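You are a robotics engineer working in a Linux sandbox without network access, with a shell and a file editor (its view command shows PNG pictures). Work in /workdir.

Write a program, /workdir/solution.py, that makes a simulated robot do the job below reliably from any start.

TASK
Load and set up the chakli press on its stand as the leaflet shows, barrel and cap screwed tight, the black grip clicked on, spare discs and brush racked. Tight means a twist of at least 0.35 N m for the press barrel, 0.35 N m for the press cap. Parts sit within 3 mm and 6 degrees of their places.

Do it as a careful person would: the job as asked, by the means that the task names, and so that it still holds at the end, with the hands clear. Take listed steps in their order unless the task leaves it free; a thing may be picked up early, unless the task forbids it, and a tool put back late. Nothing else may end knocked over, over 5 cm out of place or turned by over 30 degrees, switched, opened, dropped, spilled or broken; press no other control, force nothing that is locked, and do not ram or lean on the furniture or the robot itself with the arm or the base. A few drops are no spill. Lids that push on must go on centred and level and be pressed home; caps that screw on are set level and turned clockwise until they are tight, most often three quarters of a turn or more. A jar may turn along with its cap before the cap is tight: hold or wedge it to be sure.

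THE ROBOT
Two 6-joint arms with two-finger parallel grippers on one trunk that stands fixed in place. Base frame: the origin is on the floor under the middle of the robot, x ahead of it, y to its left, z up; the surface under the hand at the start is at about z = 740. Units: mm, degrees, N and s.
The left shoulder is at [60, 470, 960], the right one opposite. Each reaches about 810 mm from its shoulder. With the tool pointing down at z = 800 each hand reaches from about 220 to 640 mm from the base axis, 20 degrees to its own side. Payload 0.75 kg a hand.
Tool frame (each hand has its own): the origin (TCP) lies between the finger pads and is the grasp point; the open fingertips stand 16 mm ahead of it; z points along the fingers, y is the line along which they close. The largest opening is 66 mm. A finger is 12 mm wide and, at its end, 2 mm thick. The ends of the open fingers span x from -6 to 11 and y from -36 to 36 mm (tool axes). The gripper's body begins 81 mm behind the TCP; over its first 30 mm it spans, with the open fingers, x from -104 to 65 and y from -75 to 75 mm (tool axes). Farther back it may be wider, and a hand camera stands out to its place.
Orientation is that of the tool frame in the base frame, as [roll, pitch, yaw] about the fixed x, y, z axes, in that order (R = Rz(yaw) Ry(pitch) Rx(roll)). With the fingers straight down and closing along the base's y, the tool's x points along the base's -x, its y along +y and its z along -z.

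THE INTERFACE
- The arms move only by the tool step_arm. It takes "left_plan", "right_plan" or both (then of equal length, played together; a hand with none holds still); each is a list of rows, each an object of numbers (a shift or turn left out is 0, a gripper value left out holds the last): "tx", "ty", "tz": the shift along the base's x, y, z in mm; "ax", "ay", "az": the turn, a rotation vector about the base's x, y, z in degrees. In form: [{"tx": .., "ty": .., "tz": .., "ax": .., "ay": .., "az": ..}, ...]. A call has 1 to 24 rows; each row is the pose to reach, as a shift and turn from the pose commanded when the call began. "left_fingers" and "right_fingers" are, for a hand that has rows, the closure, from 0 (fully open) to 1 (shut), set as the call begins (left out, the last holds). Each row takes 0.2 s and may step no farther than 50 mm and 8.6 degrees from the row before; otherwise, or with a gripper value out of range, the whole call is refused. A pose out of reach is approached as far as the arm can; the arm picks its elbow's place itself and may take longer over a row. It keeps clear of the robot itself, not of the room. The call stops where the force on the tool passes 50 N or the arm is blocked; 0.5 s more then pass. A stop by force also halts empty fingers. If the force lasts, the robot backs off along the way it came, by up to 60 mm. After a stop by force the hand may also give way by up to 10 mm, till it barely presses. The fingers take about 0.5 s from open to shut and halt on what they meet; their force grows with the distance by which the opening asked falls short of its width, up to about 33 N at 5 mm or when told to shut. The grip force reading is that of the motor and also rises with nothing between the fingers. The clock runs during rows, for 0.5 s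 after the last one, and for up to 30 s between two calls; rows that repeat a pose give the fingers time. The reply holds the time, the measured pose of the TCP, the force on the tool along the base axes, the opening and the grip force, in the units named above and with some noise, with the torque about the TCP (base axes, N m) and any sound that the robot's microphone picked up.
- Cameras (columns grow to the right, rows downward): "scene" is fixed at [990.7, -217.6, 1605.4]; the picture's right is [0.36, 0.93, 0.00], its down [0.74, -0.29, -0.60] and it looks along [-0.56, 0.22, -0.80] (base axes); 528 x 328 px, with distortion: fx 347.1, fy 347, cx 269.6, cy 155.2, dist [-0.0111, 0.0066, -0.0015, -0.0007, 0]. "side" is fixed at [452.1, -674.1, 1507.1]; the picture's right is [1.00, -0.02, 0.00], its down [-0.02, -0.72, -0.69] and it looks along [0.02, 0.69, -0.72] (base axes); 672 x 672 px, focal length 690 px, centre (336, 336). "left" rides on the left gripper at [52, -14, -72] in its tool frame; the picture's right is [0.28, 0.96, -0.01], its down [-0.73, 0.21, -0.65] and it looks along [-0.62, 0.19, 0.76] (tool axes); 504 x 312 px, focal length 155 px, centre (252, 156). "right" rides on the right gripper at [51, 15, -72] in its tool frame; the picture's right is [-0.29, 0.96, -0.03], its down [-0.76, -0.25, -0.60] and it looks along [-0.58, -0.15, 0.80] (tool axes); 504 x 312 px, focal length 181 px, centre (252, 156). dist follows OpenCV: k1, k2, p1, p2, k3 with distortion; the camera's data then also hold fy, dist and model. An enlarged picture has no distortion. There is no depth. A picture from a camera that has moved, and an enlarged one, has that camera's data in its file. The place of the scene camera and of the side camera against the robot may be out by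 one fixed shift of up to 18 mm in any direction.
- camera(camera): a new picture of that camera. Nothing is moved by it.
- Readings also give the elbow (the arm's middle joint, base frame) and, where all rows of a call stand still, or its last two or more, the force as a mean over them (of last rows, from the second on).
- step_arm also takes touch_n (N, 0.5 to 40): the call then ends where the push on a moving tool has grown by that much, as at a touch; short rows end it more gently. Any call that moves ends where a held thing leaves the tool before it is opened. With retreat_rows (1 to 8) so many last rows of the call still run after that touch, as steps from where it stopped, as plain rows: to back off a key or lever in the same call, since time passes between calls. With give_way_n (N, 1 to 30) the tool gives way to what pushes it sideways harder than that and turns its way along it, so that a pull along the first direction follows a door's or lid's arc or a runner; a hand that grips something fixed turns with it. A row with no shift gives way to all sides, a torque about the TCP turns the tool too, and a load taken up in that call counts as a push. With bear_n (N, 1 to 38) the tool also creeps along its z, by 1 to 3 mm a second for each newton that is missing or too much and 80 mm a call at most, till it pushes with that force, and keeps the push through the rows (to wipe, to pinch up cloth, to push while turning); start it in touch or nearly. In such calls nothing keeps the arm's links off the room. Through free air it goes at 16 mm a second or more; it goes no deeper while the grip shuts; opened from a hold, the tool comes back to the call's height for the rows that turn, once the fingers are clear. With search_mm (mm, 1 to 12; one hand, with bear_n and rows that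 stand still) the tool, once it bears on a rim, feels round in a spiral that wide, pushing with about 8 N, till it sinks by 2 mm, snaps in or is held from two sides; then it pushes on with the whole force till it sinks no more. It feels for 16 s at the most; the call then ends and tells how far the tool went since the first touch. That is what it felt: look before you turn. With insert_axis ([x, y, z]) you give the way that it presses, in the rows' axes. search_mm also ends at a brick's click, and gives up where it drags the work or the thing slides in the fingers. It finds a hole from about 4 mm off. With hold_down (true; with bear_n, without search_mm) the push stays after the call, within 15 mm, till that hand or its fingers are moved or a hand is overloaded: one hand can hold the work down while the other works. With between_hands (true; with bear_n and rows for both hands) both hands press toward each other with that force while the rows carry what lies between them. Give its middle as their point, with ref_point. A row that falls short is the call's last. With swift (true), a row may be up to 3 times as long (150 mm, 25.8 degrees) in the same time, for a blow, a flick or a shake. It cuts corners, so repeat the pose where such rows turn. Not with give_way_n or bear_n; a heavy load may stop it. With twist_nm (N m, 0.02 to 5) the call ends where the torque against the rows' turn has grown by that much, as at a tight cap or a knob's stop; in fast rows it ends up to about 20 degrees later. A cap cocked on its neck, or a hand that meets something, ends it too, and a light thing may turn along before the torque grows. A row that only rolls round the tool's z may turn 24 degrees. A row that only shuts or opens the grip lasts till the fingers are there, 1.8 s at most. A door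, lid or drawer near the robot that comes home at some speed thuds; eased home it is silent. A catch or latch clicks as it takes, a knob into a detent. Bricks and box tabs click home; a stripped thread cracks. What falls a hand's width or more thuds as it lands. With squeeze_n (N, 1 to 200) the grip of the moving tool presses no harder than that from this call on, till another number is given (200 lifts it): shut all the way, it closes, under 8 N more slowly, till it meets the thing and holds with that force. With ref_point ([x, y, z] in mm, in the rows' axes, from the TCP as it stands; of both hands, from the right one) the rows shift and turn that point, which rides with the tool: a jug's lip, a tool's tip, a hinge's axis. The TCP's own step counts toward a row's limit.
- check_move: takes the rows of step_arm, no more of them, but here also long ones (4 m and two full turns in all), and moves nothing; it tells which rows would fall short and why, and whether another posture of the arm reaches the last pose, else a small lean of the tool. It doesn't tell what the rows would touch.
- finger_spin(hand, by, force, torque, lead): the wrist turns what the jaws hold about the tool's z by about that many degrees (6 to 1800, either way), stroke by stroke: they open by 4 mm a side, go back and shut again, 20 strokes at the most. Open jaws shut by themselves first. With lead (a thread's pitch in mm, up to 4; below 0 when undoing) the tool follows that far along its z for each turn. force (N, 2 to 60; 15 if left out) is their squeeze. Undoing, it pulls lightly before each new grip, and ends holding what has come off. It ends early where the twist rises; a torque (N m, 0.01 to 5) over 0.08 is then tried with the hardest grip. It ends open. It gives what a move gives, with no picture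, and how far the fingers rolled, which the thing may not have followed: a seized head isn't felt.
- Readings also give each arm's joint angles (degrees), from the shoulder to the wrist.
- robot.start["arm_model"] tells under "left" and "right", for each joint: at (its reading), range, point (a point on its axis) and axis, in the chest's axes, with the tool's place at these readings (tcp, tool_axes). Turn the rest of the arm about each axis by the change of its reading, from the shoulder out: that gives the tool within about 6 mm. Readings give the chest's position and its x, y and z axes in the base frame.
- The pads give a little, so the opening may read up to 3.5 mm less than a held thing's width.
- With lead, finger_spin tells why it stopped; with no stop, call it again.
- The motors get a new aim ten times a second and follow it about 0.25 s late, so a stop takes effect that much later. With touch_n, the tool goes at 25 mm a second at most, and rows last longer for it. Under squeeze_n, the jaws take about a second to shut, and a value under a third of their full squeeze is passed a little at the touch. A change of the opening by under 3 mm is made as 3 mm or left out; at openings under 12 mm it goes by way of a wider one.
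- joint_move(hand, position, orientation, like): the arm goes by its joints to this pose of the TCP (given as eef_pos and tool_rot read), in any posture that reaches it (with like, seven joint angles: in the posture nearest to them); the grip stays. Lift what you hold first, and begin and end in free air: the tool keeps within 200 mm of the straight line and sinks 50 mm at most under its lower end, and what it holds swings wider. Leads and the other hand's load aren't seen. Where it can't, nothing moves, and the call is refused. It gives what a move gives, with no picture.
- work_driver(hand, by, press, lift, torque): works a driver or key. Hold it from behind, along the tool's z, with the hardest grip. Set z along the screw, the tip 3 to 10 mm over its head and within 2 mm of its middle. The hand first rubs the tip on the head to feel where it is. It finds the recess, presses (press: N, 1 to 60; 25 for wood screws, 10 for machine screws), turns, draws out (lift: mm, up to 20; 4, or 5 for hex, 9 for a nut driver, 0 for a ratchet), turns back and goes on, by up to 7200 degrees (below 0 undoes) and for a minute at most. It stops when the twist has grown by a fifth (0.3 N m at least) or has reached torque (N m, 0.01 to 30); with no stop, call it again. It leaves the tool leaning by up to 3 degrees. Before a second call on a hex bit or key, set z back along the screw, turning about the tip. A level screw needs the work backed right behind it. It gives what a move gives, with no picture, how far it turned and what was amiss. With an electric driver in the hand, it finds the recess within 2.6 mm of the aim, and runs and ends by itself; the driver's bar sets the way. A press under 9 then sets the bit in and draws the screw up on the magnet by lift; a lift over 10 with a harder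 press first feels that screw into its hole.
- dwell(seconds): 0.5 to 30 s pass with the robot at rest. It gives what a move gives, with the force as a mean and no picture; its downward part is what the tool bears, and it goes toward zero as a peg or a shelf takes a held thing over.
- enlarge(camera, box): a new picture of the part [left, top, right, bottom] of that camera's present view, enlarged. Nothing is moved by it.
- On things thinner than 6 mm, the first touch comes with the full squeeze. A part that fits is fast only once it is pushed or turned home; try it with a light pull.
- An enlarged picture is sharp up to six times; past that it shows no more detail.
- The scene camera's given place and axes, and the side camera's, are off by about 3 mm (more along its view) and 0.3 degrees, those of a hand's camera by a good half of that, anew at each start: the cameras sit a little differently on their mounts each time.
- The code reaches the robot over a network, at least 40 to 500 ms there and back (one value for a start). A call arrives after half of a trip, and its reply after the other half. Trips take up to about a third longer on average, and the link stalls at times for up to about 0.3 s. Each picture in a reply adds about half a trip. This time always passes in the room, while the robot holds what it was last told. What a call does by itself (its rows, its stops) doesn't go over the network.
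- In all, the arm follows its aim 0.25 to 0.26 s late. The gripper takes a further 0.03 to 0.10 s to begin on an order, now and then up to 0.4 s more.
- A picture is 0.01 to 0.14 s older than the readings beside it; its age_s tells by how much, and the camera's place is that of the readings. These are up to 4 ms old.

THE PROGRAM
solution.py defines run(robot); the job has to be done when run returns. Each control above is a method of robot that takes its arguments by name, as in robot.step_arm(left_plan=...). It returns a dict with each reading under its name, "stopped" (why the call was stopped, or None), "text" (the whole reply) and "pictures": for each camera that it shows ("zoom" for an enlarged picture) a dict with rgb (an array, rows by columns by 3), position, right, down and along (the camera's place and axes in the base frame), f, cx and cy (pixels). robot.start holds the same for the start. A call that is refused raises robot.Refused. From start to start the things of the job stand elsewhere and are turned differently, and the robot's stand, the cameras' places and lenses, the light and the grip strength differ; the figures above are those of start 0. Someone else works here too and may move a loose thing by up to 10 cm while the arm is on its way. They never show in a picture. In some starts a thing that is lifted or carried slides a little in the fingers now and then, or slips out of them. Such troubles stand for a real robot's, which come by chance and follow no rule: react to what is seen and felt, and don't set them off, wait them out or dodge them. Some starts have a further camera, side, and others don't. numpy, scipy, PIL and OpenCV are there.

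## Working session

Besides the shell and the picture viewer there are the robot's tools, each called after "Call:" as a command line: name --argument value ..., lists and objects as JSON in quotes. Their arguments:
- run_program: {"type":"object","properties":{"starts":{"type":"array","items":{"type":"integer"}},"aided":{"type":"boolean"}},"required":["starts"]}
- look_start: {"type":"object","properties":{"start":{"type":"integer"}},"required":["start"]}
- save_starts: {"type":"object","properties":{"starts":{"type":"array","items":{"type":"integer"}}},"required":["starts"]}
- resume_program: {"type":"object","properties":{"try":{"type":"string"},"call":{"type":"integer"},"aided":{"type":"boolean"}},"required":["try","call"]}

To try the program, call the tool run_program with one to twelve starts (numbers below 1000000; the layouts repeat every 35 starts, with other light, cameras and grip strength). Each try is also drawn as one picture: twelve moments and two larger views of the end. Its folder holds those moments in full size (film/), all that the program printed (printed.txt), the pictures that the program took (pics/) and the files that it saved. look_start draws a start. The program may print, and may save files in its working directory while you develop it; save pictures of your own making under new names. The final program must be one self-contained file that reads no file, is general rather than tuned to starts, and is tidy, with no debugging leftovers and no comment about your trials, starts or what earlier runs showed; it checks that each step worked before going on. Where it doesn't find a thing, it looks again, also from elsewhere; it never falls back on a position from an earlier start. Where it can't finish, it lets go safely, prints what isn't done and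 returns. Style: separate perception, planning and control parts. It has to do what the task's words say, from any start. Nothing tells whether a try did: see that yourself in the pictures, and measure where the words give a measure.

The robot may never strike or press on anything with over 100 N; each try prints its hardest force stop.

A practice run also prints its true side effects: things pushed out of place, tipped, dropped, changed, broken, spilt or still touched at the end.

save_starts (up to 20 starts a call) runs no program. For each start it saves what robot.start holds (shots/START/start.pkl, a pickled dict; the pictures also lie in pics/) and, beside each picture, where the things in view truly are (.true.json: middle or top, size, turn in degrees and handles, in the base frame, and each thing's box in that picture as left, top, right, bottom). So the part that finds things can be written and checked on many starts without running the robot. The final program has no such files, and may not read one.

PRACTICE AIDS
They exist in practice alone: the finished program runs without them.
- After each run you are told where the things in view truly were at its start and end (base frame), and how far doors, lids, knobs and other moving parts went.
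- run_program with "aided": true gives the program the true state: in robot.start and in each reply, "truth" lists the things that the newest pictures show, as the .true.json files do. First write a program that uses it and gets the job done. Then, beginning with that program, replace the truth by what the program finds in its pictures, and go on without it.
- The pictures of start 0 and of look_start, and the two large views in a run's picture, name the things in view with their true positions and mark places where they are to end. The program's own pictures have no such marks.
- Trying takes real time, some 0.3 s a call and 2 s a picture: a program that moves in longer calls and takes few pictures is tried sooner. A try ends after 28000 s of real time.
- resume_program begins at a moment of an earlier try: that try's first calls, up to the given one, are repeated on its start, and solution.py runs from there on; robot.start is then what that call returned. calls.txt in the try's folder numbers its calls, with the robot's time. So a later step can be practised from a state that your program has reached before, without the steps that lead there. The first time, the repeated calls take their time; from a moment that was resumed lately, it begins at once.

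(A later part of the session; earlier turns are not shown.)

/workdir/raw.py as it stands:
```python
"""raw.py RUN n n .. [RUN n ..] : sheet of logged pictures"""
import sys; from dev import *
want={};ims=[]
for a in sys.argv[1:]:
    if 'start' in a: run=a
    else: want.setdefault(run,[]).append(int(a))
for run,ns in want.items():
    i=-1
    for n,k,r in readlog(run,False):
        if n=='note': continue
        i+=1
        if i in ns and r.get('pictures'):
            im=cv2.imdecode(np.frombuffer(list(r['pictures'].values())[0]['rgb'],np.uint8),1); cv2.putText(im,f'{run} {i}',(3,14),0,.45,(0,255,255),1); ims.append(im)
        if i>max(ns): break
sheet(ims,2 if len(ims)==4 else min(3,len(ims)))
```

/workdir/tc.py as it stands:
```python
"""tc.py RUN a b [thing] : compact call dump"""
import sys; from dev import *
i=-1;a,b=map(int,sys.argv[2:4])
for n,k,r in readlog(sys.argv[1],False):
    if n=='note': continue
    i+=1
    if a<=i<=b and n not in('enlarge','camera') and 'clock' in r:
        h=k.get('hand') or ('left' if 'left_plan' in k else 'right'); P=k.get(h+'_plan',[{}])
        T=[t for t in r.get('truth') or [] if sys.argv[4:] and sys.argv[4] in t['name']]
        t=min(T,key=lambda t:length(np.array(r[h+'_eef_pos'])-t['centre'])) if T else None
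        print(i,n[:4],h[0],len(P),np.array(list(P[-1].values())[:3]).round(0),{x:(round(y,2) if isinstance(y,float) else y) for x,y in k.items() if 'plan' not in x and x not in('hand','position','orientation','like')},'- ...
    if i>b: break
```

Call:
run_program --starts '[105,107,110,113,115,117,118,120,122,127,128,133]' --aided true

```text
start 105: the program ran to its end; ended at 1176 s after 640 calls; force stops 0; side effects: none; picture: runs/040_start105/film.png
truly, at the start (base frame, mm): press stand middle [443.0, -49.0, 763.0], turned 11.0 degrees; steel press disc middle [485.0, -364.0, 775.0], turned 92.0 degrees; steel press disc middle [515.0, -362.0, 775.0], turned 92.0 degrees; steel press disc middle [545.0, -361.0, 775.0], turned 92.0 degrees; steel press disc middle [576.0, -360.0, 775.0], turned 92.0 degrees; steel press disc middle [606.0, -359.0, 775.0], turned 92.0 degrees; steel press disc middle [636.0, -357.0, 775.0], turned 92.0 degrees; six sided press ring middle [536.0, 157.0, 760.0], turned 96.0 degrees; brass star disc middle [442.0, -271.0, 762.0], turned 55.0 degrees; dough roll middle [409.0, 297.0, 781.0], turned 97.0 degrees; press plunger middle [484.0, 222.0, 796.0], turned 31.0 degrees; steel wing grip middle [357.0, 193.0, 762.0], turned -91.0 degrees; blue disc brush middle [615.0, -284.0, 795.0], turned 88.0 degrees; press barrel middle [627.0, 385.0, 767.0], turned 26.0 degrees; press cap middle [480.0, 110.0, 765.0], turned 47.0 degrees; black palm grip middle [547.0, -250.0, 766.0], turned 60.0 degrees
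truly, at the end (base frame, mm): press stand middle [457.0, -55.0, 763.0], turned -13.0 degrees; steel press disc middle [426.0, -1.0, 775.0], turned 77.0 degrees; steel press disc middle [454.0, -6.0, 775.0], turned 77.0 degrees; steel press disc middle [399.0, 7.0, 775.0], turned 77.0 degrees; steel press disc middle [482.0, -12.0, 775.0], turned 77.0 degrees; steel press disc middle [509.0, -19.0, 775.0], turned 77.0 degrees; steel press disc middle [536.0, -26.0, 775.0], turned 77.0 degrees; six sided press ring middle [451.0, -85.0, 768.0], turned -15.0 degrees; brass star disc middle [451.0, -85.0, 766.0], turned 84.0 degrees; dough roll middle [409.0, 297.0, 781.0], turned 97.0 degrees; press plunger middle [484.0, 222.0, 796.0], turned 31.0 degrees; steel wing grip middle [357.0, 193.0, 762.0], turned -91.0 degrees; blue disc brush middle [615.0, -285.0, 795.0], turned 88.0 degrees; press barrel middle [451.0, -85.0, 812.0], turned 125.0 degrees; press cap middle [480.0, 110.0, 765.0], turned 47.0 degrees; black palm grip middle [547.0, -250.0, 766.0], turned 60.0 degrees
Stopped, because the stand was not found. Not done: barrel, dough, plunger, wing grip, cap, black grip, brush.

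start 107: the program ran to its end; ended at 1547 s after 864 calls; force stops 0; side effects: none; picture: runs/040_start107/film.png
truly, at the start (base frame, mm): press stand middle [503.0, 11.0, 772.0], turned -75.0 degrees; steel press disc middle [439.0, -303.0, 783.0], turned 97.0 degrees; steel press disc middle [469.0, -300.0, 783.0], turned 97.0 degrees; steel press disc middle [498.0, -296.0, 783.0], turned 97.0 degrees; steel press disc middle [527.0, -293.0, 783.0], turned 97.0 degrees; steel press disc middle [557.0, -289.0, 783.0], turned 97.0 degrees; steel press disc middle [586.0, -286.0, 783.0], turned 97.0 degrees; six sided press ring middle [534.0, 209.0, 771.0], turned 0.0 degrees; brass star disc middle [390.0, -221.0, 771.0], turned 82.0 degrees; dough roll middle [452.0, 305.0, 791.0], turned -38.0 degrees; press plunger middle [426.0, 483.0, 761.0], turned 55.0 degrees; steel wing grip middle [335.0, 267.0, 773.0], turned -95.0 degrees; blue disc brush middle [543.0, -181.0, 803.0], turned 61.0 degrees; press barrel middle [552.0, 358.0, 788.0], turned 67.0 degrees; press cap middle [420.0, 217.0, 776.0], turned 43.0 degrees; black palm grip middle [347.0, -54.0, 763.0], turned -108.0 degrees
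truly, at the end (base frame, mm): press stand middle [372.0, -19.0, 772.0], turned -77.0 degrees; steel press disc middle [402.0, 60.0, 783.0], turned -167.0 degrees; steel press disc middle [408.0, 33.0, 783.0], turned -167.0 degrees; steel press disc middle [414.0, 5.0, 783.0], turned -167.0 degrees; steel press disc middle [421.0, -21.0, 783.0], turned -167.0 degrees; steel press disc middle [424.0, -50.0, 783.0], turned -167.0 degrees; steel press disc middle [431.0, -76.0, 783.0], turned -167.0 degrees; six sided press ring middle [343.0, -25.0, 777.0], turned 41.0 degrees; brass star disc middle [343.0, -25.0, 775.0], turned 91.0 degrees; dough roll middle [343.0, -27.0, 805.0], turned -115.0 degrees; press plunger middle [344.0, -26.0, 877.0], turned 63.0 degrees; steel wing grip middle [343.0, -26.0, 848.0], turned 103.0 degrees; blue disc brush middle [339.0, -107.0, 817.0], turned 82.0 degrees; press barrel middle [343.0, -25.0, 820.0], turned -83.0 degrees; press cap middle [343.0, -25.0, 865.0], turned -173.0 degrees; black palm grip middle [344.0, -26.0, 920.0], turned 167.0 degrees

start 110: the program ran to its end; ended at 1585 s after 912 calls; force stops 0; side effects: none; picture: runs/040_start110/film.png
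truly, at the start (base frame, mm): press stand middle [441.0, 119.0, 769.0], turned -5.0 degrees; steel press disc middle [429.0, -222.0, 781.0], turned 98.0 degrees; steel press disc middle [459.0, -218.0, 781.0], turned 98.0 degrees; steel press disc middle [489.0, -214.0, 781.0], turned 98.0 degrees; steel press disc middle [519.0, -210.0, 781.0], turned 98.0 degrees; steel press disc middle [549.0, -206.0, 781.0], turned 98.0 degrees; steel press disc middle [579.0, -202.0, 781.0], turned 98.0 degrees; six sided press ring middle [535.0, 309.0, 767.0], turned -149.0 degrees; brass star disc middle [378.0, -132.0, 768.0], turned -75.0 degrees; dough roll middle [306.0, 470.0, 787.0], turned -58.0 degrees; press plunger middle [553.0, 421.0, 802.0], turned -126.0 degrees; steel wing grip middle [336.0, 375.0, 768.0], turned -89.0 degrees; blue disc brush middle [537.0, -125.0, 801.0], turned -136.0 degrees; press barrel middle [511.0, 481.0, 784.0], turned 169.0 degrees; press cap middle [445.0, 264.0, 772.0], turned 156.0 degrees; black palm grip middle [456.0, -94.0, 772.0], turned -76.0 degrees
truly, at the end (base frame, mm): press stand middle [385.0, 59.0, 769.0], turned -10.0 degrees; steel press disc middle [325.0, 118.0, 781.0], turned 80.0 degrees; steel press disc middle [352.0, 112.0, 781.0], turned 80.0 degrees; steel press disc middle [379.0, 106.0, 781.0], turned 80.0 degrees; steel press disc middle [408.0, 102.0, 781.0], turned 80.0 degrees; steel press disc middle [435.0, 98.0, 781.0], turned 80.0 degrees; steel press disc middle [463.0, 93.0, 781.0], turned 80.0 degrees; six sided press ring middle [380.0, 29.0, 774.0], turned 108.0 degrees; brass star disc middle [380.0, 28.0, 772.0], turned 134.0 degrees; dough roll middle [380.0, 29.0, 803.0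], turned -9.0 degrees; press plunger middle [380.0, 30.0, 876.0], turned 178.0 degrees; steel wing grip middle [379.0, 29.0, 847.0], turned 170.0 degrees; blue disc brush middle [455.0, -7.0, 815.0], turned -106.0 degrees; press barrel middle [380.0, 29.0, 818.0], turned 146.0 degrees; press cap middle [380.0, 29.0, 864.0], turned 127.0 degrees; black palm grip middle [380.0, 30.0, 920.0], turned -37.0 degrees

start 113: the program ran to its end; ended at 1790 s after 879 calls; force stops 0; side effects: none; picture: runs/040_start113/film.png
truly, at the start (base frame, mm): press stand middle [430.0, -9.0, 760.0], turned 97.0 degrees; steel press disc middle [486.0, -306.0, 772.0], turned 97.0 degrees; steel press disc middle [517.0, -302.0, 772.0], turned 97.0 degrees; steel press disc middle [548.0, -299.0, 772.0], turned 97.0 degrees; steel press disc middle [579.0, -295.0, 772.0], turned 97.0 degrees; steel press disc middle [610.0, -291.0, 772.0], turned 97.0 degrees; steel press disc middle [640.0, -288.0, 772.0], turned 97.0 degrees; six sided press ring middle [545.0, 168.0, 757.0], turned 145.0 degrees; brass star disc middle [437.0, -213.0, 759.0], turned 95.0 degrees; dough roll middle [358.0, 338.0, 778.0], turned -106.0 degrees; press plunger middle [427.0, 146.0, 793.0], turned -111.0 degrees; steel wing grip middle [377.0, 237.0, 758.0], turned 85.0 degrees; blue disc brush middle [588.0, -190.0, 793.0], turned 14.0 degrees; press barrel middle [511.0, 281.0, 775.0], turned -171.0 degrees; press cap middle [467.0, 197.0, 762.0], turned -59.0 degrees; black palm grip middle [493.0, -195.0, 763.0], turned -41.0 degrees
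truly, at the end (base frame, mm): press stand middle [370.0, -22.0, 760.0], turned 92.0 degrees; steel press disc middle [324.0, -97.0, 772.0], turned -178.0 degrees; steel press disc middle [324.0, -68.0, 772.0], turned -178.0 degrees; steel press disc middle [323.0, -39.0, 772.0], turned -178.0 degrees; steel press disc middle [320.0, -10.0, 772.0], turned -178.0 degrees; steel press disc middle [319.0, 20.0, 772.0], turned -178.0 degrees; steel press disc middle [320.0, 48.0, 772.0], turned -177.0 degrees; six sided press ring middle [401.0, -21.0, 765.0], turned 91.0 degrees; brass star disc middle [402.0, -21.0, 764.0], turned 127.0 degrees; dough roll middle [399.0, -19.0, 795.0], turned -84.0 degrees; press plunger middle [401.0, -21.0, 871.0], turned -160.0 degrees; steel wing grip middle [400.0, -20.0, 841.0], turned -89.0 degrees; blue disc brush middle [420.0, 63.0, 808.0], turned 17.0 degrees; press barrel middle [401.0, -21.0, 810.0], turned 19.0 degrees; press cap middle [401.0, -21.0, 858.0], turned -139.0 degrees; black palm grip middle [401.0, -21.0, 916.0], turned -36.0 degrees

start 115: the program ran to its end; ended at 1580 s after 910 calls; force stops 0; side effects: none; picture: runs/040_start115/film.png
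truly, at the start (base frame, mm): press stand middle [455.0, 82.0, 765.0], turned -103.0 degrees; steel press disc middle [350.0, -258.0, 776.0], turned 94.0 degrees; steel press disc middle [378.0, -256.0, 776.0], turned 94.0 degrees; steel press disc middle [407.0, -254.0, 776.0], turned 94.0 degrees; steel press disc middle [436.0, -252.0, 776.0], turned 94.0 degrees; steel press disc middle [465.0, -250.0, 776.0], turned 94.0 degrees; steel press disc middle [494.0, -248.0, 776.0], turned 94.0 degrees; six sided press ring middle [496.0, 260.0, 764.0], turned -92.0 degrees; brass star disc middle [303.0, -171.0, 764.0], turned 78.0 degrees; dough roll middle [335.0, 225.0, 783.0], turned -31.0 degrees; press plunger middle [342.0, 550.0, 755.0], turned 130.0 degrees; steel wing grip middle [308.0, 340.0, 767.0], turned 92.0 degrees; blue disc brush middle [451.0, -151.0, 795.0], turned -165.0 degrees; press barrel middle [447.0, 403.0, 781.0], turned 15.0 degrees; press cap middle [381.0, 261.0, 769.0], turned 136.0 degrees; black palm grip middle [399.0, -163.0, 768.0], turned -1.0 degrees
truly, at the end (base frame, mm): press stand middle [345.0, 33.0, 765.0], turned -102.0 degrees; steel press disc middle [402.0, 90.0, 776.0], turned 168.0 degrees; steel press disc middle [396.0, 63.0, 776.0], turned 168.0 degrees; steel press disc middle [390.0, 38.0, 776.0], turned 168.0 degrees; steel press disc middle [384.0, 11.0, 776.0], turned 169.0 degrees; steel press disc middle [379.0, -15.0, 776.0], turned 168.0 degrees; steel press disc middle [375.0, -42.0, 776.0], turned 168.0 degrees; six sided press ring middle [316.0, 39.0, 770.0], turned -104.0 degrees; brass star disc middle [317.0, 38.0, 768.0], turned -24.0 degrees; dough roll middle [317.0, 40.0, 797.0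], turned -51.0 degrees; press plunger middle [316.0, 39.0, 868.0], turned 28.0 degrees; steel wing grip middle [316.0, 39.0, 840.0], turned 77.0 degrees; blue disc brush middle [279.0, -32.0, 809.0], turned -157.0 degrees; press barrel middle [316.0, 39.0, 812.0], turned 121.0 degrees; press cap middle [316.0, 39.0, 856.0], turned 169.0 degrees; black palm grip middle [316.0, 39.0, 910.0], turned -82.0 degrees

start 117: the program ran to its end; ended at 1356 s after 795 calls; force stops 0; side effects: none; picture: runs/040_start117/film.png
truly, at the start (base frame, mm): press stand middle [391.0, -2.0, 764.0], turned -15.0 degrees; steel press disc middle [375.0, -305.0, 775.0], turned 98.0 degrees; steel press disc middle [404.0, -301.0, 775.0], turned 98.0 degrees; steel press disc middle [432.0, -298.0, 775.0], turned 98.0 degrees; steel press disc middle [461.0, -294.0, 775.0], turned 98.0 degrees; steel press disc middle [490.0, -290.0, 775.0], turned 98.0 degrees; steel press disc middle [518.0, -286.0, 775.0], turned 98.0 degrees; six sided press ring middle [515.0, 289.0, 763.0], turned -69.0 degrees; brass star disc middle [331.0, -221.0, 764.0], turned -70.0 degrees; dough roll middle [576.0, 410.0, 770.0], turned -17.0 degrees; press plunger middle [393.0, 421.0, 797.0], turned 74.0 degrees; steel wing grip middle [327.0, 306.0, 765.0], turned 85.0 degrees; blue disc brush middle [473.0, -211.0, 795.0], turned 55.0 degrees; press barrel middle [489.0, 388.0, 780.0], turned -49.0 degrees; press cap middle [454.0, 230.0, 768.0], turned -150.0 degrees; black palm grip middle [408.0, -184.0, 767.0], turned 133.0 degrees
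truly, at the end (base frame, mm): press stand middle [357.0, -9.0, 764.0], turned -17.0 degrees; steel press disc middle [305.0, 52.0, 775.0], turned 72.0 degrees; steel press disc middle [332.0, 45.0, 776.0], turned 73.0 degrees; steel press disc middle [357.0, 36.0, 776.0], turned 73.0 degrees; steel press disc middle [383.0, 30.0, 775.0], turned 73.0 degrees; steel press disc middle [409.0, 22.0, 776.0], turned 73.0 degrees; steel press disc middle [435.0, 14.0, 775.0], turned 73.0 degrees; six sided press ring middle [348.0, -37.0, 769.0], turned 42.0 degrees; brass star disc middle [347.0, -37.0, 767.0], turned -59.0 degrees; dough roll middle [348.0, -36.0, 797.0], turned -64.0 degrees; press plunger middle [348.0, -37.0, 867.0], turned 76.0 degrees; steel wing grip middle [348.0, -37.0, 839.0], turned 163.0 degrees; blue disc brush middle [415.0, -80.0, 808.0], turned 137.0 degrees; press barrel middle [348.0, -37.0, 811.0], turned -22.0 degrees; press cap middle [348.0, -37.0, 855.0], turned -113.0 degrees; black palm grip middle [348.0, -37.0, 909.0], turned -179.0 degrees

start 118: the program ran to its end; ended at 537 s after 260 calls; force stops 6, the hardest at 50 N; side effects: none; picture: runs/040_start118/film.png
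truly, at the start (base frame, mm): press stand middle [421.0, -86.0, 755.0], turned -7.0 degrees; steel press disc middle [320.0, -444.0, 766.0], turned 86.0 degrees; steel press disc middle [368.0, -440.0, 766.0], turned 92.0 degrees; steel press disc middle [397.0, -439.0, 766.0], turned 92.0 degrees; steel press disc middle [426.0, -439.0, 766.0], turned 92.0 degrees; steel press disc middle [455.0, -438.0, 766.0], turned 92.0 degrees; steel press disc middle [484.0, -437.0, 766.0], turned 92.0 degrees; six sided press ring middle [516.0, 109.0, 754.0], turned -130.0 degrees; brass star disc middle [297.0, -347.0, 754.0], turned 119.0 degrees; dough roll middle [326.0, 71.0, 773.0], turned -159.0 degrees; press plunger middle [349.0, 310.0, 788.0], turned -141.0 degrees; steel wing grip middle [317.0, 200.0, 756.0], turned 92.0 degrees; blue disc brush middle [446.0, -344.0, 785.0], turned -29.0 degrees; press barrel middle [511.0, 191.0, 771.0], turned -26.0 degrees; press cap middle [418.0, 111.0, 759.0], turned 21.0 degrees; black palm grip middle [374.0, -340.0, 757.0], turned -88.0 degrees
truly, at the end (base frame, mm): press stand middle [354.0, -123.0, 755.0], turned 0.0 degrees; steel press disc middle [320.0, -444.0, 766.0], turned 86.0 degrees; steel press disc middle [368.0, -440.0, 766.0], turned 92.0 degrees; steel press disc middle [397.0, -439.0, 766.0], turned 92.0 degrees; steel press disc middle [426.0, -439.0, 766.0], turned 92.0 degrees; steel press disc middle [455.0, -438.0, 766.0], turned 92.0 degrees; steel press disc middle [484.0, -437.0, 766.0], turned 92.0 degrees; six sided press ring middle [516.0, 109.0, 754.0], turned -130.0 degrees; brass star disc middle [297.0, -347.0, 754.0], turned 119.0 degrees; dough roll middle [326.0, 71.0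, 773.0], turned -159.0 degrees; press plunger middle [349.0, 310.0, 788.0], turned -141.0 degrees; steel wing grip middle [317.0, 200.0, 756.0], turned 92.0 degrees; blue disc brush middle [446.0, -344.0, 785.0], turned -29.0 degrees; press barrel middle [511.0, 191.0, 771.0], turned -26.0 degrees; press cap middle [418.0, 111.0, 759.0], turned 21.0 degrees; black palm grip middle [374.0, -340.0, 757.0], turned -88.0 degrees
Stopped, because the right arm was stopped: stopped in row 7 (right hand): the force on the tool passed its limit at 50 N (the readings are from after the stop); the commanded pose is now the measured one. Not done: spare disc, spare disc, spare disc, spare disc, spare disc, spare disc, ring, star disc, barrel, dough, plunger, wing grip, cap, black grip, brush.

start 120: the program ran to its end; ended at 1668 s after 872 calls; force stops 0; side effects: none; picture: runs/040_start120/film.png
truly, at the start (base frame, mm): press stand middle [555.0, -115.0, 756.0], turned -1.0 degrees; steel press disc middle [427.0, -414.0, 767.0], turned 97.0 degrees; steel press disc middle [476.0, -394.0, 768.0], turned 98.0 degrees; steel press disc middle [506.0, -390.0, 768.0], turned 98.0 degrees; steel press disc middle [537.0, -386.0, 768.0], turned 98.0 degrees; steel press disc middle [568.0, -381.0, 768.0], turned 98.0 degrees; steel press disc middle [618.0, -360.0, 767.0], turned 103.0 degrees; six sided press ring middle [583.0, 154.0, 754.0], turned -3.0 degrees; brass star disc middle [394.0, -311.0, 755.0], turned 107.0 degrees; dough roll middle [382.0, 312.0, 774.0], turned 62.0 degrees; press plunger middle [650.0, 292.0, 777.0], turned 3.0 degrees; steel wing grip middle [379.0, 199.0, 756.0], turned 114.0 degrees; blue disc brush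 middle [570.0, -284.0, 788.0], turned -69.0 degrees; press barrel middle [574.0, 313.0, 772.0], turned 93.0 degrees; press cap middle [568.0, 18.0, 746.0], turned -82.0 degrees; black palm grip middle [471.0, -303.0, 758.0], turned 108.0 degrees
truly, at the end (base frame, mm): press stand middle [413.0, -52.0, 756.0], turned -6.0 degrees; steel press disc middle [345.0, 1.0, 767.0], turned 84.0 degrees; steel press disc middle [375.0, 0.0, 768.0], turned 84.0 degrees; steel press disc middle [403.0, -2.0, 768.0], turned 84.0 degrees; steel press disc middle [432.0, -5.0, 767.0], turned 84.0 degrees; steel press disc middle [461.0, -10.0, 767.0], turned 84.0 degrees; steel press disc middle [490.0, -12.0, 768.0], turned 84.0 degrees; six sided press ring middle [410.0, -83.0, 761.0], turned -68.0 degrees; brass star disc middle [410.0, -85.0, 759.0], turned 117.0 degrees; dough roll middle [410.0, -83.0, 790.0], turned -164.0 degrees; press plunger middle [410.0, -84.0, 866.0], turned -73.0 degrees; steel wing grip middle [410.0, -84.0, 836.0], turned -4.0 degrees; blue disc brush middle [491.0, -114.0, 803.0], turned 103.0 degrees; press barrel middle [410.0, -83.0, 806.0], turned 148.0 degrees; press cap middle [410.0, -83.0, 854.0], turned 91.0 degrees; black palm grip middle [410.0, -84.0, 911.0], turned 153.0 degrees

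start 122: the program ran to its end; ended at 1465 s after 862 calls; force stops 0; side effects: none; picture: runs/040_start122/film.png
truly, at the start (base frame, mm): press stand middle [448.0, -31.0, 766.0], turned 104.0 degrees; steel press disc middle [412.0, -315.0, 778.0], turned 87.0 degrees; steel press disc middle [442.0, -317.0, 778.0], turned 87.0 degrees; steel press disc middle [472.0, -318.0, 778.0], turned 87.0 degrees; steel press disc middle [502.0, -320.0, 778.0], turned 87.0 degrees; steel press disc middle [531.0, -321.0, 778.0], turned 87.0 degrees; steel press disc middle [561.0, -322.0, 778.0], turned 87.0 degrees; six sided press ring middle [534.0, 193.0, 765.0], turned 89.0 degrees; brass star disc middle [381.0, -225.0, 766.0], turned 116.0 degrees; dough roll middle [634.0, 346.0, 761.0], turned 94.0 degrees; press plunger middle [436.0, 320.0, 800.0], turned 110.0 degrees; steel wing grip middle [334.0, 224.0, 768.0], turned 85.0 degrees; blue disc brush middle [541.0, -243.0, 798.0], turned -96.0 degrees; press barrel middle [500.0, 330.0, 781.0], turned 168.0 degrees; press cap middle [450.0, 151.0, 770.0], turned 45.0 degrees; black palm grip middle [453.0, -210.0, 769.0], turned 25.0 degrees
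truly, at the end (base frame, mm): press stand middle [361.0, -34.0, 766.0], turned 99.0 degrees; steel press disc middle [327.0, -110.0, 778.0], turned 9.0 degrees; steel press disc middle [322.0, -83.0, 778.0], turned 9.0 degrees; steel press disc middle [317.0, -56.0, 778.0], turned 9.0 degrees; steel press disc middle [312.0, -28.0, 778.0], turned -171.0 degrees; steel press disc middle [309.0, 0.0, 778.0], turned -171.0 degrees; steel press disc middle [305.0, 27.0, 778.0], turned -171.0 degrees; six sided press ring middle [390.0, -30.0, 771.0], turned 37.0 degrees; brass star disc middle [390.0, -30.0, 770.0], turned 75.0 degrees; dough roll middle [389.0, -32.0, 800.0], turned -111.0 degrees; press plunger middle [391.0, -31.0, 872.0], turned 17.0 degrees; steel wing grip middle [390.0, -30.0, 843.0], turned -84.0 degrees; blue disc brush middle [400.0, 51.0, 812.0], turned -107.0 degrees; press barrel middle [390.0, -30.0, 814.0], turned -6.0 degrees; press cap middle [390.0, -30.0, 860.0], turned -98.0 degrees; black palm grip middle [391.0, -31.0, 915.0], turned 23.0 degrees

start 127: the program ran to its end; ended at 1431 s after 783 calls; force stops 0; side effects: none; picture: runs/040_start127/film.png
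truly, at the start (base frame, mm): press stand middle [412.0, -26.0, 756.0], turned -44.0 degrees; steel press disc middle [417.0, -340.0, 767.0], turned 95.0 degrees; steel press disc middle [465.0, -350.0, 767.0], turned 94.0 degrees; steel press disc middle [493.0, -348.0, 767.0], turned 94.0 degrees; steel press disc middle [522.0, -346.0, 767.0], turned 94.0 degrees; steel press disc middle [550.0, -344.0, 767.0], turned 94.0 degrees; steel press disc middle [597.0, -333.0, 767.0], turned 96.0 degrees; six sided press ring middle [537.0, 141.0, 754.0], turned -149.0 degrees; brass star disc middle [395.0, -265.0, 755.0], turned 118.0 degrees; dough roll middle [475.0, 410.0, 751.0], turned 177.0 degrees; press plunger middle [434.0, 249.0, 787.0], turned -81.0 degrees; steel wing grip middle [355.0, 235.0, 756.0], turned 87.0 degrees; blue disc brush middle [570.0, -243.0, 786.0], turned -149.0 degrees; press barrel middle [587.0, 364.0, 766.0], turned 47.0 degrees; press cap middle [462.0, 171.0, 759.0], turned 76.0 degrees; black palm grip middle [465.0, -271.0, 758.0], turned -55.0 degrees
truly, at the end (base frame, mm): press stand middle [412.0, -26.0, 756.0], turned -44.0 degrees; steel press disc middle [394.0, 51.0, 767.0], turned 46.0 degrees; steel press disc middle [415.0, 34.0, 767.0], turned 46.0 degrees; steel press disc middle [432.0, 14.0, 767.0], turned 45.0 degrees; steel press disc middle [451.0, -4.0, 767.0], turned 46.0 degrees; steel press disc middle [470.0, -23.0, 767.0], turned 45.0 degrees; steel press disc middle [490.0, -41.0, 767.0], turned 46.0 degrees; six sided press ring middle [392.0, -46.0, 761.0], turned -166.0 degrees; brass star disc middle [392.0, -46.0, 759.0], turned 175.0 degrees; dough roll middle [390.0, -47.0, 788.0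], turned 119.0 degrees; press plunger middle [392.0, -46.0, 857.0], turned -167.0 degrees; steel wing grip middle [392.0, -46.0, 829.0], turned 137.0 degrees; blue disc brush middle [432.0, -113.0, 799.0], turned -84.0 degrees; press barrel middle [392.0, -46.0, 802.0], turned 128.0 degrees; press cap middle [392.0, -46.0, 845.0], turned 76.0 degrees; black palm grip middle [392.0, -46.0, 898.0], turned -49.0 degrees

start 128: the program ran to its end; ended at 1839 s after 1031 calls; force stops 0; side effects: none; picture: runs/040_start128/film.png
truly, at the start (base frame, mm): press stand middle [525.0, -94.0, 769.0], turned -174.0 degrees; steel press disc middle [432.0, -389.0, 781.0], turned 79.0 degrees; steel press disc middle [462.0, -395.0, 781.0], turned 79.0 degrees; steel press disc middle [492.0, -400.0, 781.0], turned 79.0 degrees; steel press disc middle [522.0, -406.0, 781.0], turned 79.0 degrees; steel press disc middle [552.0, -412.0, 781.0], turned 79.0 degrees; steel press disc middle [582.0, -417.0, 781.0], turned 79.0 degrees; six sided press ring middle [566.0, 129.0, 767.0], turned 71.0 degrees; brass star disc middle [405.0, -290.0, 769.0], turned -103.0 degrees; dough roll middle [466.0, 309.0, 787.0], turned -79.0 degrees; press plunger middle [549.0, 328.0, 803.0], turned 44.0 degrees; steel wing grip middle [361.0, 231.0, 768.0], turned 67.0 degrees; blue disc brush middle [576.0, -337.0, 802.0], turned 104.0 degrees; press barrel middle [636.0, 282.0, 781.0], turned 33.0 degrees; press cap middle [510.0, 37.0, 760.0], turned 94.0 degrees; black palm grip middle [495.0, -316.0, 772.0], turned -18.0 degrees
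truly, at the end (base frame, mm): press stand middle [415.0, -92.0, 769.0], turned -165.0 degrees; steel press disc middle [496.0, -119.0, 781.0], turned 104.0 degrees; steel press disc middle [468.0, -128.0, 781.0], turned 104.0 degrees; steel press disc middle [441.0, -134.0, 781.0], turned 104.0 degrees; steel press disc middle [413.0, -140.0, 781.0], turned 105.0 degrees; steel press disc middle [386.0, -150.0, 781.0], turned 105.0 degrees; steel press disc middle [357.0, -155.0, 781.0], turned 105.0 degrees; six sided press ring middle [408.0, -63.0, 775.0], turned 14.0 degrees; brass star disc middle [408.0, -64.0, 773.0], turned -51.0 degrees; dough roll middle [406.0, -61.0, 803.0], turned 128.0 degrees; press plunger middle [408.0, -64.0, 878.0], turned 44.0 degrees; steel wing grip middle [408.0, -63.0, 849.0], turned -161.0 degrees; blue disc brush middle [576.0, -337.0, 802.0], turned 104.0 degrees; press barrel middle [408.0, -63.0, 819.0], turned 151.0 degrees; press cap middle [408.0, -63.0, 866.0], turned 160.0 degrees; black palm grip middle [408.0, -64.0, 923.0], turned 0.0 degrees
Stopped, because the black grip did not click on. Not done: black grip, brush.

start 133: the program ran to its end; ended at 1525 s after 876 calls; force stops 0; side effects: none; picture: runs/040_start133/film.png
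truly, at the start (base frame, mm): press stand middle [411.0, -86.0, 767.0], turned 55.0 degrees; steel press disc middle [373.0, -373.0, 778.0], turned 89.0 degrees; steel press disc middle [423.0, -384.0, 778.0], turned 92.0 degrees; steel press disc middle [452.0, -383.0, 778.0], turned 92.0 degrees; steel press disc middle [481.0, -382.0, 778.0], turned 92.0 degrees; steel press disc middle [510.0, -381.0, 778.0], turned 92.0 degrees; steel press disc middle [539.0, -380.0, 778.0], turned 92.0 degrees; six sided press ring middle [541.0, 123.0, 765.0], turned 143.0 degrees; brass star disc middle [352.0, -292.0, 766.0], turned 70.0 degrees; dough roll middle [465.0, 193.0, 785.0], turned -87.0 degrees; press plunger middle [357.0, 322.0, 787.0], turned 17.0 degrees; steel wing grip middle [340.0, 184.0, 767.0], turned 96.0 degrees; blue disc brush middle [497.0, -293.0, 797.0], turned -108.0 degrees; press barrel middle [576.0, 318.0, 778.0], turned 61.0 degrees; press cap middle [441.0, 112.0, 770.0], turned 59.0 degrees; black palm grip middle [447.0, -294.0, 769.0], turned -95.0 degrees
truly, at the end (base frame, mm): press stand middle [375.0, -69.0, 767.0], turned 55.0 degrees; steel press disc middle [299.0, -97.0, 778.0], turned 144.0 degrees; steel press disc middle [316.0, -77.0, 778.0], turned 145.0 degrees; steel press disc middle [330.0, -54.0, 778.0], turned 145.0 degrees; steel press disc middle [347.0, -33.0, 778.0], turned 145.0 degrees; steel press disc middle [363.0, -11.0, 778.0], turned 145.0 degrees; steel press disc middle [378.0, 11.0, 778.0], turned 145.0 degrees; six sided press ring middle [398.0, -86.0, 772.0], turned 173.0 degrees; brass star disc middle [399.0, -87.0, 770.0], turned 113.0 degrees; dough roll middle [398.0, -84.0, 799.0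], turned 166.0 degrees; press plunger middle [399.0, -86.0, 870.0], turned -165.0 degrees; steel wing grip middle [399.0, -86.0, 842.0], turned -126.0 degrees; blue disc brush middle [460.0, -35.0, 811.0], turned -112.0 degrees; press barrel middle [398.0, -86.0, 814.0], turned -6.0 degrees; press cap middle [398.0, -86.0, 858.0], turned -90.0 degrees; black palm grip middle [399.0, -86.0, 912.0], turned -52.0 degrees
```

```bash
cd /workdir; ./rs 040 | cut -c1-250; ./lg 040_start118 110 260 | grep -v "settle\|found" | cut -c1-150 | head -70
```

```text
105: d1 d1 d1 d1 d1 d0 d1 rin2 sta0 bar0 bar1
107: d1 d1 d1 d1 d1 d1 rin2 sta0 bar1 dou1 plu0 win1 cap3 bla0 bla1 bru1
110: d1 d1 d1 d1 d1 d2 rin1 sta0 bar1 dou1 plu0 win1 cap3 bla1 bru1
113: d1 d1 d1 d1 d1 d1 rin1 sta0 bar1 dou1 plu0 win1 cap3 bla1 bru0 bru1
115: d0 d1 d0 d1 d1 d1 d1 d1 rin1 sta0 bar1 dou1 plu0 win1 cap0 cap3 bla1 bru1
117: d1 d1 d1 d1 d1 d1 rin1 sta0 bar1 dou1 plu0 win1 cap3 bla1 bru1
118: 0!!!!!!
120: d1 d1 d1 d1 d1 d1 rin2 sta0 bar1 dou1 plu0 win1 cap3 bla1 bru1
122: d1 d1 d1 d1 d1 d1 rin2 sta0 bar1 dou1 plu0 win1 cap0 cap3 bla1 bru0 bru1
127: d1 d1 d1 d1 d1 d1 rin1 sta0 bar1 dou1 plu0 win1 cap3 bla1 bru1
128: d1 d1 d1 d1 d1 d1 rin1 sta0! sta0 bar1 dou1 plu0 win1 cap3 bla1!!!!!!
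133: d1 d1 d1 d1 d1 d1 rin1 sta0 bar1 dou1 plu0 win1 cap3 bla1 bru1
112 see spare disc 0.26 342 [1.6 3.0 7.1] [0.3 -0.0 -0.8]
116 see dough 0.77 795 [-1.9 0.9 1.6] [0.2 0.0 0.0]
123 see cap 0.74 1162 [-1.1 1.5 -0.0] [-0.4 -0.8 0.0]
127 see plunger 0.72 940 [-0.4 -0.5 1.0] [0.1 0.3 0.0]
133 see spare disc 0.76 330 [0.5 -0.2 -1.6] [0.0 0.1 0.1]
133 stand shift [-70. 50. -0.] [] 11.9 1.5
136 see stand 0.86 [358] [-0.2 -0.1 0.1 0.0]
138 see stand 0.03 [316] [1.5 -6.4 -1.1 0.8]
140 see stand 0.15 [451] [-13.2 -14.1 -0.9 5.0]
140 see stand 0.87 [413] [-0.0 -0.0 -0.2 0.]
140 stand shift [0. 90. 0.] [] 11.99 1.58
142 see stand 0.87 [358] [0.3 -0.0 0.2 0.1]
144 see stand 0.88 [300] [-0.1 -0. -0.1 -0.0]
152 closed stand gap 48.0 of 51.96 [-0.2 -0.1 0.1 0.1 -0.1 -0.2]
153 STOPPED step_arm stopped in row 7 (right hand): the force on the tool passed its limit at 50 N (the readings are from after the stop); the command
153 MISHAP the right arm was stopped: stopped in row 7 (right hand): the force on the tool passed its limit at 50 N (the readings are from after the s
157 resync False [-2.2 -1.28 -2.4 -0.0 -0.0 -0.0]
160 see stand 0.85 [461] [-0.0 -0.4 0.1 0.6]
160 stand shift [0. 90. 0.] [] 12.11 1.63
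162 see stand 0.87 [359] [-0.3 0.3 -0.0 0.0]
164 see stand 0.88 [293] [-0.2 -0.0 0.1 0.]
172 closed stand gap 49.2 of 51.96 [-0.0 0.2 0.5 -0.0 0.2 -0.2]
173 STOPPED step_arm stopped in row 7 (right hand): the force on the tool passed its limit at 50 N (the readings are from after the stop); the command
173 MISHAP the right arm was stopped: stopped in row 7 (right hand): the force on the tool passed its limit at 50 N (the readings are from after the s
177 resync False [-0.98 -0.1 -1.8 -0.0 0.0 -0.0]
180 see stand 0.84 [461] [0.3 -0.4 -0.1 0.7]
180 stand shift [0. 90. 0.] [] 12.19 1.65
182 see stand 0.87 [361] [-0.5 0.5 -0.0 0.0]
184 see stand 0.88 [296] [-0.1 0.1 -0.1 0.0]
192 closed stand gap 48.4 of 51.96 [-0.2 -0.0 0.2 -0.0 -0.0 0.0]
193 STOPPED step_arm stopped in row 7 (right hand): the force on the tool passed its limit at 50 N (the readings are from after the stop); the command
193 MISHAP the right arm was stopped: stopped in row 7 (right hand): the force on the tool passed its limit at 50 N (the readings are from after the s
197 resync False [-1.47 -0.9 -3.0 -0.1 0.1 -0.3]
200 see stand 0.84 [461] [0.6 -0.1 0.2 0.5]
200 stand shift [0. 90. 0.] [] 12.13 1.64
202 see stand 0.87 [359] [-0.7 0.2 -0.2 0.1]
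204 see stand 0.88 [299] [-0.1 0.1 0.2 -0.0]
212 closed stand gap 47.8 of 51.96 [-0.0 0.4 0.4 0.0 -0.0 -0.1]
213 STOPPED step_arm stopped in row 7 (right hand): the force on the tool passed its limit at 50 N (the readings are from after the stop); the command
213 MISHAP the right arm was stopped: stopped in row 7 (right hand): the force on the tool passed its limit at 50 N (the readings are from after the s
217 resync False [-0.92 -1.5 -2.8 -0.1 0.2 0.0]
220 see stand 0.85 [461] [0.3 -0.7 -0.2 0.0]
220 stand shift [0. 90. 0.] [] 12.11 1.63
222 see stand 0.87 [368] [-0.4 0.3 0.0 0.0]
224 see stand 0.89 [296] [0.1 0.0 0.1 -0.0]
232 closed stand gap 48.4 of 51.96 [-0.4 -0.2 0.4 0.1 -0.0 -0.1]
233 STOPPED step_arm stopped in row 7 (right hand): the force on the tool passed its limit at 50 N (the readings are from after the stop); the command
233 MISHAP the right arm was stopped: stopped in row 7 (right hand): the force on the tool passed its limit at 50 N (the readings are from after the s
237 resync False [-0.4 -2.02 -2.6 -0.3 0.3 0.0]
240 see stand 0.85 [461] [0.7 -0.2 0.1 0.2]
240 stand shift [0. 90. 0.] [] 12.15 1.64
242 see stand 0.87 [361] [-0.5 0.4 -0.1 0.0]
244 see stand 0.88 [297] [-0.0 0.1 -0.2 -0.0]
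251 closed stand gap 48.2 of 51.96 [-0.4 -0.2 0.0 0.0 -0.0 0.3]
252 STOPPED step_arm stopped in row 7 (right hand): the force on the tool passed its limit at 50 N (the readings are from after the stop); the command
252 MISHAP the right arm was stopped: stopped in row 7 (right hand): the force on the tool passed its limit at 50 N (the readings are from after the s
256 resync False [-0.79 -1.2 -2.6 0.0 0.0 -0.]
259 see stand 0.84 [461] [0.0 -0.3 0.0 0.4]
260 END mem 278
```

```bash
cd /workdir && python tc.py 040_start118 134 175 stand | cut -c1-200; python raw.py 040_start118 136 140 160
```

```text
134 step r 14 [150. 337. -46.] {} -> [420.8, -114.2, 847.6] F [-7.3, -5.5, 0.5] gap 65.6 0.0  ([421.0, -86.0, 755.0], -7.0, 0)
135 step r 2 [0. 0. 0.] {'right_fingers': 0.46, 'squeeze_n': 200} -> [420.8, -114.3, 847.6] F [-5.1, -4.5, 0.3] gap 35.6 0.0  ([421.0, -86.0, 755.0], -7.0, 0)
137 step r 6 [ -1.  -3. -49.] {} -> [420.5, -115.9, 804.2] F [0.4, 0.9, 2.9] gap 35.6 0.1  ([355.0, -122.0, 755.0], 0.0, 0)
139 step r 10 [-28. -18. 267.] {} -> [396.4, -131.2, 1053.9] F [0.9, -0.6, -3.7] gap 35.6 0.0  ([354.0, -123.0, 755.0], 0.0, 0)
141 step r 9 [ -38.  -18. -224.] {} -> [357.2, -151.4, 849.7] F [2.0, 1.9, 2.9] gap 35.6 0.0  ([354.0, -123.0, 755.0], 0.0, 0)
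143 step r 7 [  1.  -1. -45.] {} -> [357.8, -151.6, 805.2] F [2.2, 1.1, 2.4] gap 35.6 0.0  ([354.0, -123.0, 755.0], 0.0, 0)
145 step r 6 [  0.  -0. -20.] {} -> [357.1, -151.8, 784.8] F [0.6, 1.3, 1.5] gap 35.6 0.0  ([354.0, -123.0, 755.0], 0.0, 0)
146 step r 8 [  0.  -0. -15.] {} -> [356.9, -152.2, 768.8] F [0.6, 0.1, 6.4] gap 35.6 0.4  ([354.0, -123.0, 755.0], 0.0, 0)
147 step r 4 [ 3.  1. -2.] {} -> [357.1, -152.0, 768.7] F [-4.8, -4.3, 8.8] gap 35.6 0.2  ([354.0, -123.0, 755.0], 0.0, 0)
148 step r 2 [0. 0. 0.] {'right_fingers': 0.41} -> [357.9, -152.6, 768.5] F [-3.4, -2.8, 8.3] gap 38.8 0.0  ([354.0, -123.0, 755.0], 0.0, 0)
149 step r 2 [0. 0. 0.] {'right_fingers': 0.36} -> [359.0, -153.3, 768.6] F [-1.7, -3.6, 6.8] gap 42.8 0.0  ([354.0, -123.0, 755.0], 0.0, 0)
150 step r 2 [0. 0. 0.] {'right_fingers': 0.31} -> [358.3, -152.6, 768.5] F [-2.3, -3.0, 10.6] gap 45.6 0.0  ([354.0, -123.0, 755.0], 0.0, 0)
151 step r 2 [0. 0. 0.] {'right_fingers': 0.26} -> [357.5, -151.6, 768.7] F [-5.0, -4.9, 12.5] gap 48.0 0.2  ([354.0, -123.0, 755.0], 0.0, 0)
152 step r 2 [0. 0. 0.] {'right_fingers': 0.21} -> [357.5, -151.6, 768.7] F [-5.4, -4.7, 13.7] gap 48.0 0.1  ([354.0, -123.0, 755.0], 0.0, 0)
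153 step r 7 [-17.  42.   3.] {} -> [356.9, -150.7, 769.0] F [0.9, 0.8, 5.6] gap 48.0 0.1 in row 7 ( ([354.0, -123.0, 755.0], 0.0, 0)
154 step r 2 [ 0.  0. -0.] {} -> [356.9, -150.7, 769.0] F [-0.4, 0.3, 5.8] gap 48.0 0.0  ([354.0, -123.0, 755.0], 0.0, 0)
155 step r 3 [0. 0. 0.] {'right_fingers': 0.46} -> [357.4, -149.8, 768.8] F [3.4, 3.2, -0.7] gap 35.0 0.0  ([354.0, -123.0, 755.0], 0.0, 0)
156 step r 7 [ 2.  3. 33.] {} -> [356.2, -150.2, 791.6] F [2.1, 1.1, -4.3] gap 35.0 0.1  ([354.0, -123.0, 755.0], 0.0, 0)
157 step r 7 [-1.  2. 60.] {} -> [354.9, -148.3, 851.5] F [0.4, 0.4, -5.1] gap 35.0 0.2  ([354.0, -123.0, 755.0], 0.0, 0)
158 join r 1 [] {} -> [356.8, -147.0, 853.7] F [-5.6, -4.7, 0.7] gap 35.0 0.1  ([354.0, -123.0, 755.0], 0.0, 0)
159 step r 9 [-22. -12. 214.] {} -> [342.8, -155.5, 1055.6] F [1.1, -0.1, -3.4] gap 35.0 0.2  ([354.0, -123.0, 755.0], 0.0, 0)
161 step r 9 [  19.    5. -223.] {} -> [355.2, -150.5, 847.2] F [1.7, 1.3, 3.6] gap 35.0 0.0  ([354.0, -123.0, 755.0], 0.0, 0)
163 step r 6 [  1.  -0. -45.] {} -> [355.7, -151.4, 803.4] F [-0.5, -0.7, 2.0] gap 35.0 0.1  ([354.0, -123.0, 755.0], 0.0, 0)
165 step r 6 [  0.  -0. -19.] {} -> [355.9, -152.0, 784.6] F [-0.4, -0.4, 2.1] gap 35.0 0.1  ([354.0, -123.0, 755.0], 0.0, 0)
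166 step r 8 [  0.  -0. -15.] {} -> [356.6, -151.3, 769.8] F [1.6, 1.8, 3.0] gap 35.0 0.1  ([354.0, -123.0, 755.0], 0.0, 0)
167 step r 5 [-2. -1. -4.] {} -> [356.5, -151.8, 768.6] F [-0.4, -1.3, 9.7] gap 35.0 0.1  ([354.0, -123.0, 755.0], 0.0, 0)
168 step r 2 [0. 0. 0.] {'right_fingers': 0.42} -> [357.2, -152.3, 768.8] F [0.3, -0.9, 8.2] gap 37.8 0.2  ([354.0, -123.0, 755.0], 0.0, 0)
169 step r 2 [0. 0. 0.] {'right_fingers': 0.37} -> [358.0, -152.8, 768.5] F [0.1, -0.5, 8.3] gap 41.8 0.0  ([354.0, -123.0, 755.0], 0.0, 0)
170 step r 2 [0. 0. 0.] {'right_fingers': 0.32} -> [358.5, -153.3, 768.5] F [0.3, -1.2, 7.9] gap 44.8 0.1  ([354.0, -123.0, 755.0], 0.0, 0)
171 step r 2 [0. 0. 0.] {'right_fingers': 0.26} -> [357.2, -152.2, 768.6] F [-1.2, 0.0, 11.7] gap 48.2 0.1  ([354.0, -123.0, 755.0], 0.0, 0)
172 step r 2 [0. 0. 0.] {'right_fingers': 0.21} -> [357.0, -152.2, 768.9] F [-3.6, -3.6, 14.1] gap 49.2 0.0  ([354.0, -123.0, 755.0], 0.0, 0)
173 step r 7 [-14.  45.   6.] {} -> [356.5, -151.1, 769.0] F [1.9, 2.0, 6.2] gap 49.2 0.1 in row 7 ( ([354.0, -123.0, 755.0], 0.0, 0)
174 step r 2 [ 0. -0.  0.] {} -> [356.5, -151.1, 769.0] F [0.7, 1.1, 5.9] gap 49.2 0.1  ([354.0, -123.0, 755.0], 0.0, 0)
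175 step r 3 [0. 0. 0.] {'right_fingers': 0.46} -> [356.9, -150.4, 769.1] F [0.9, 2.3, 0.8] gap 35.6 0.1  ([354.0, -123.0, 755.0], 0.0, 0)
```

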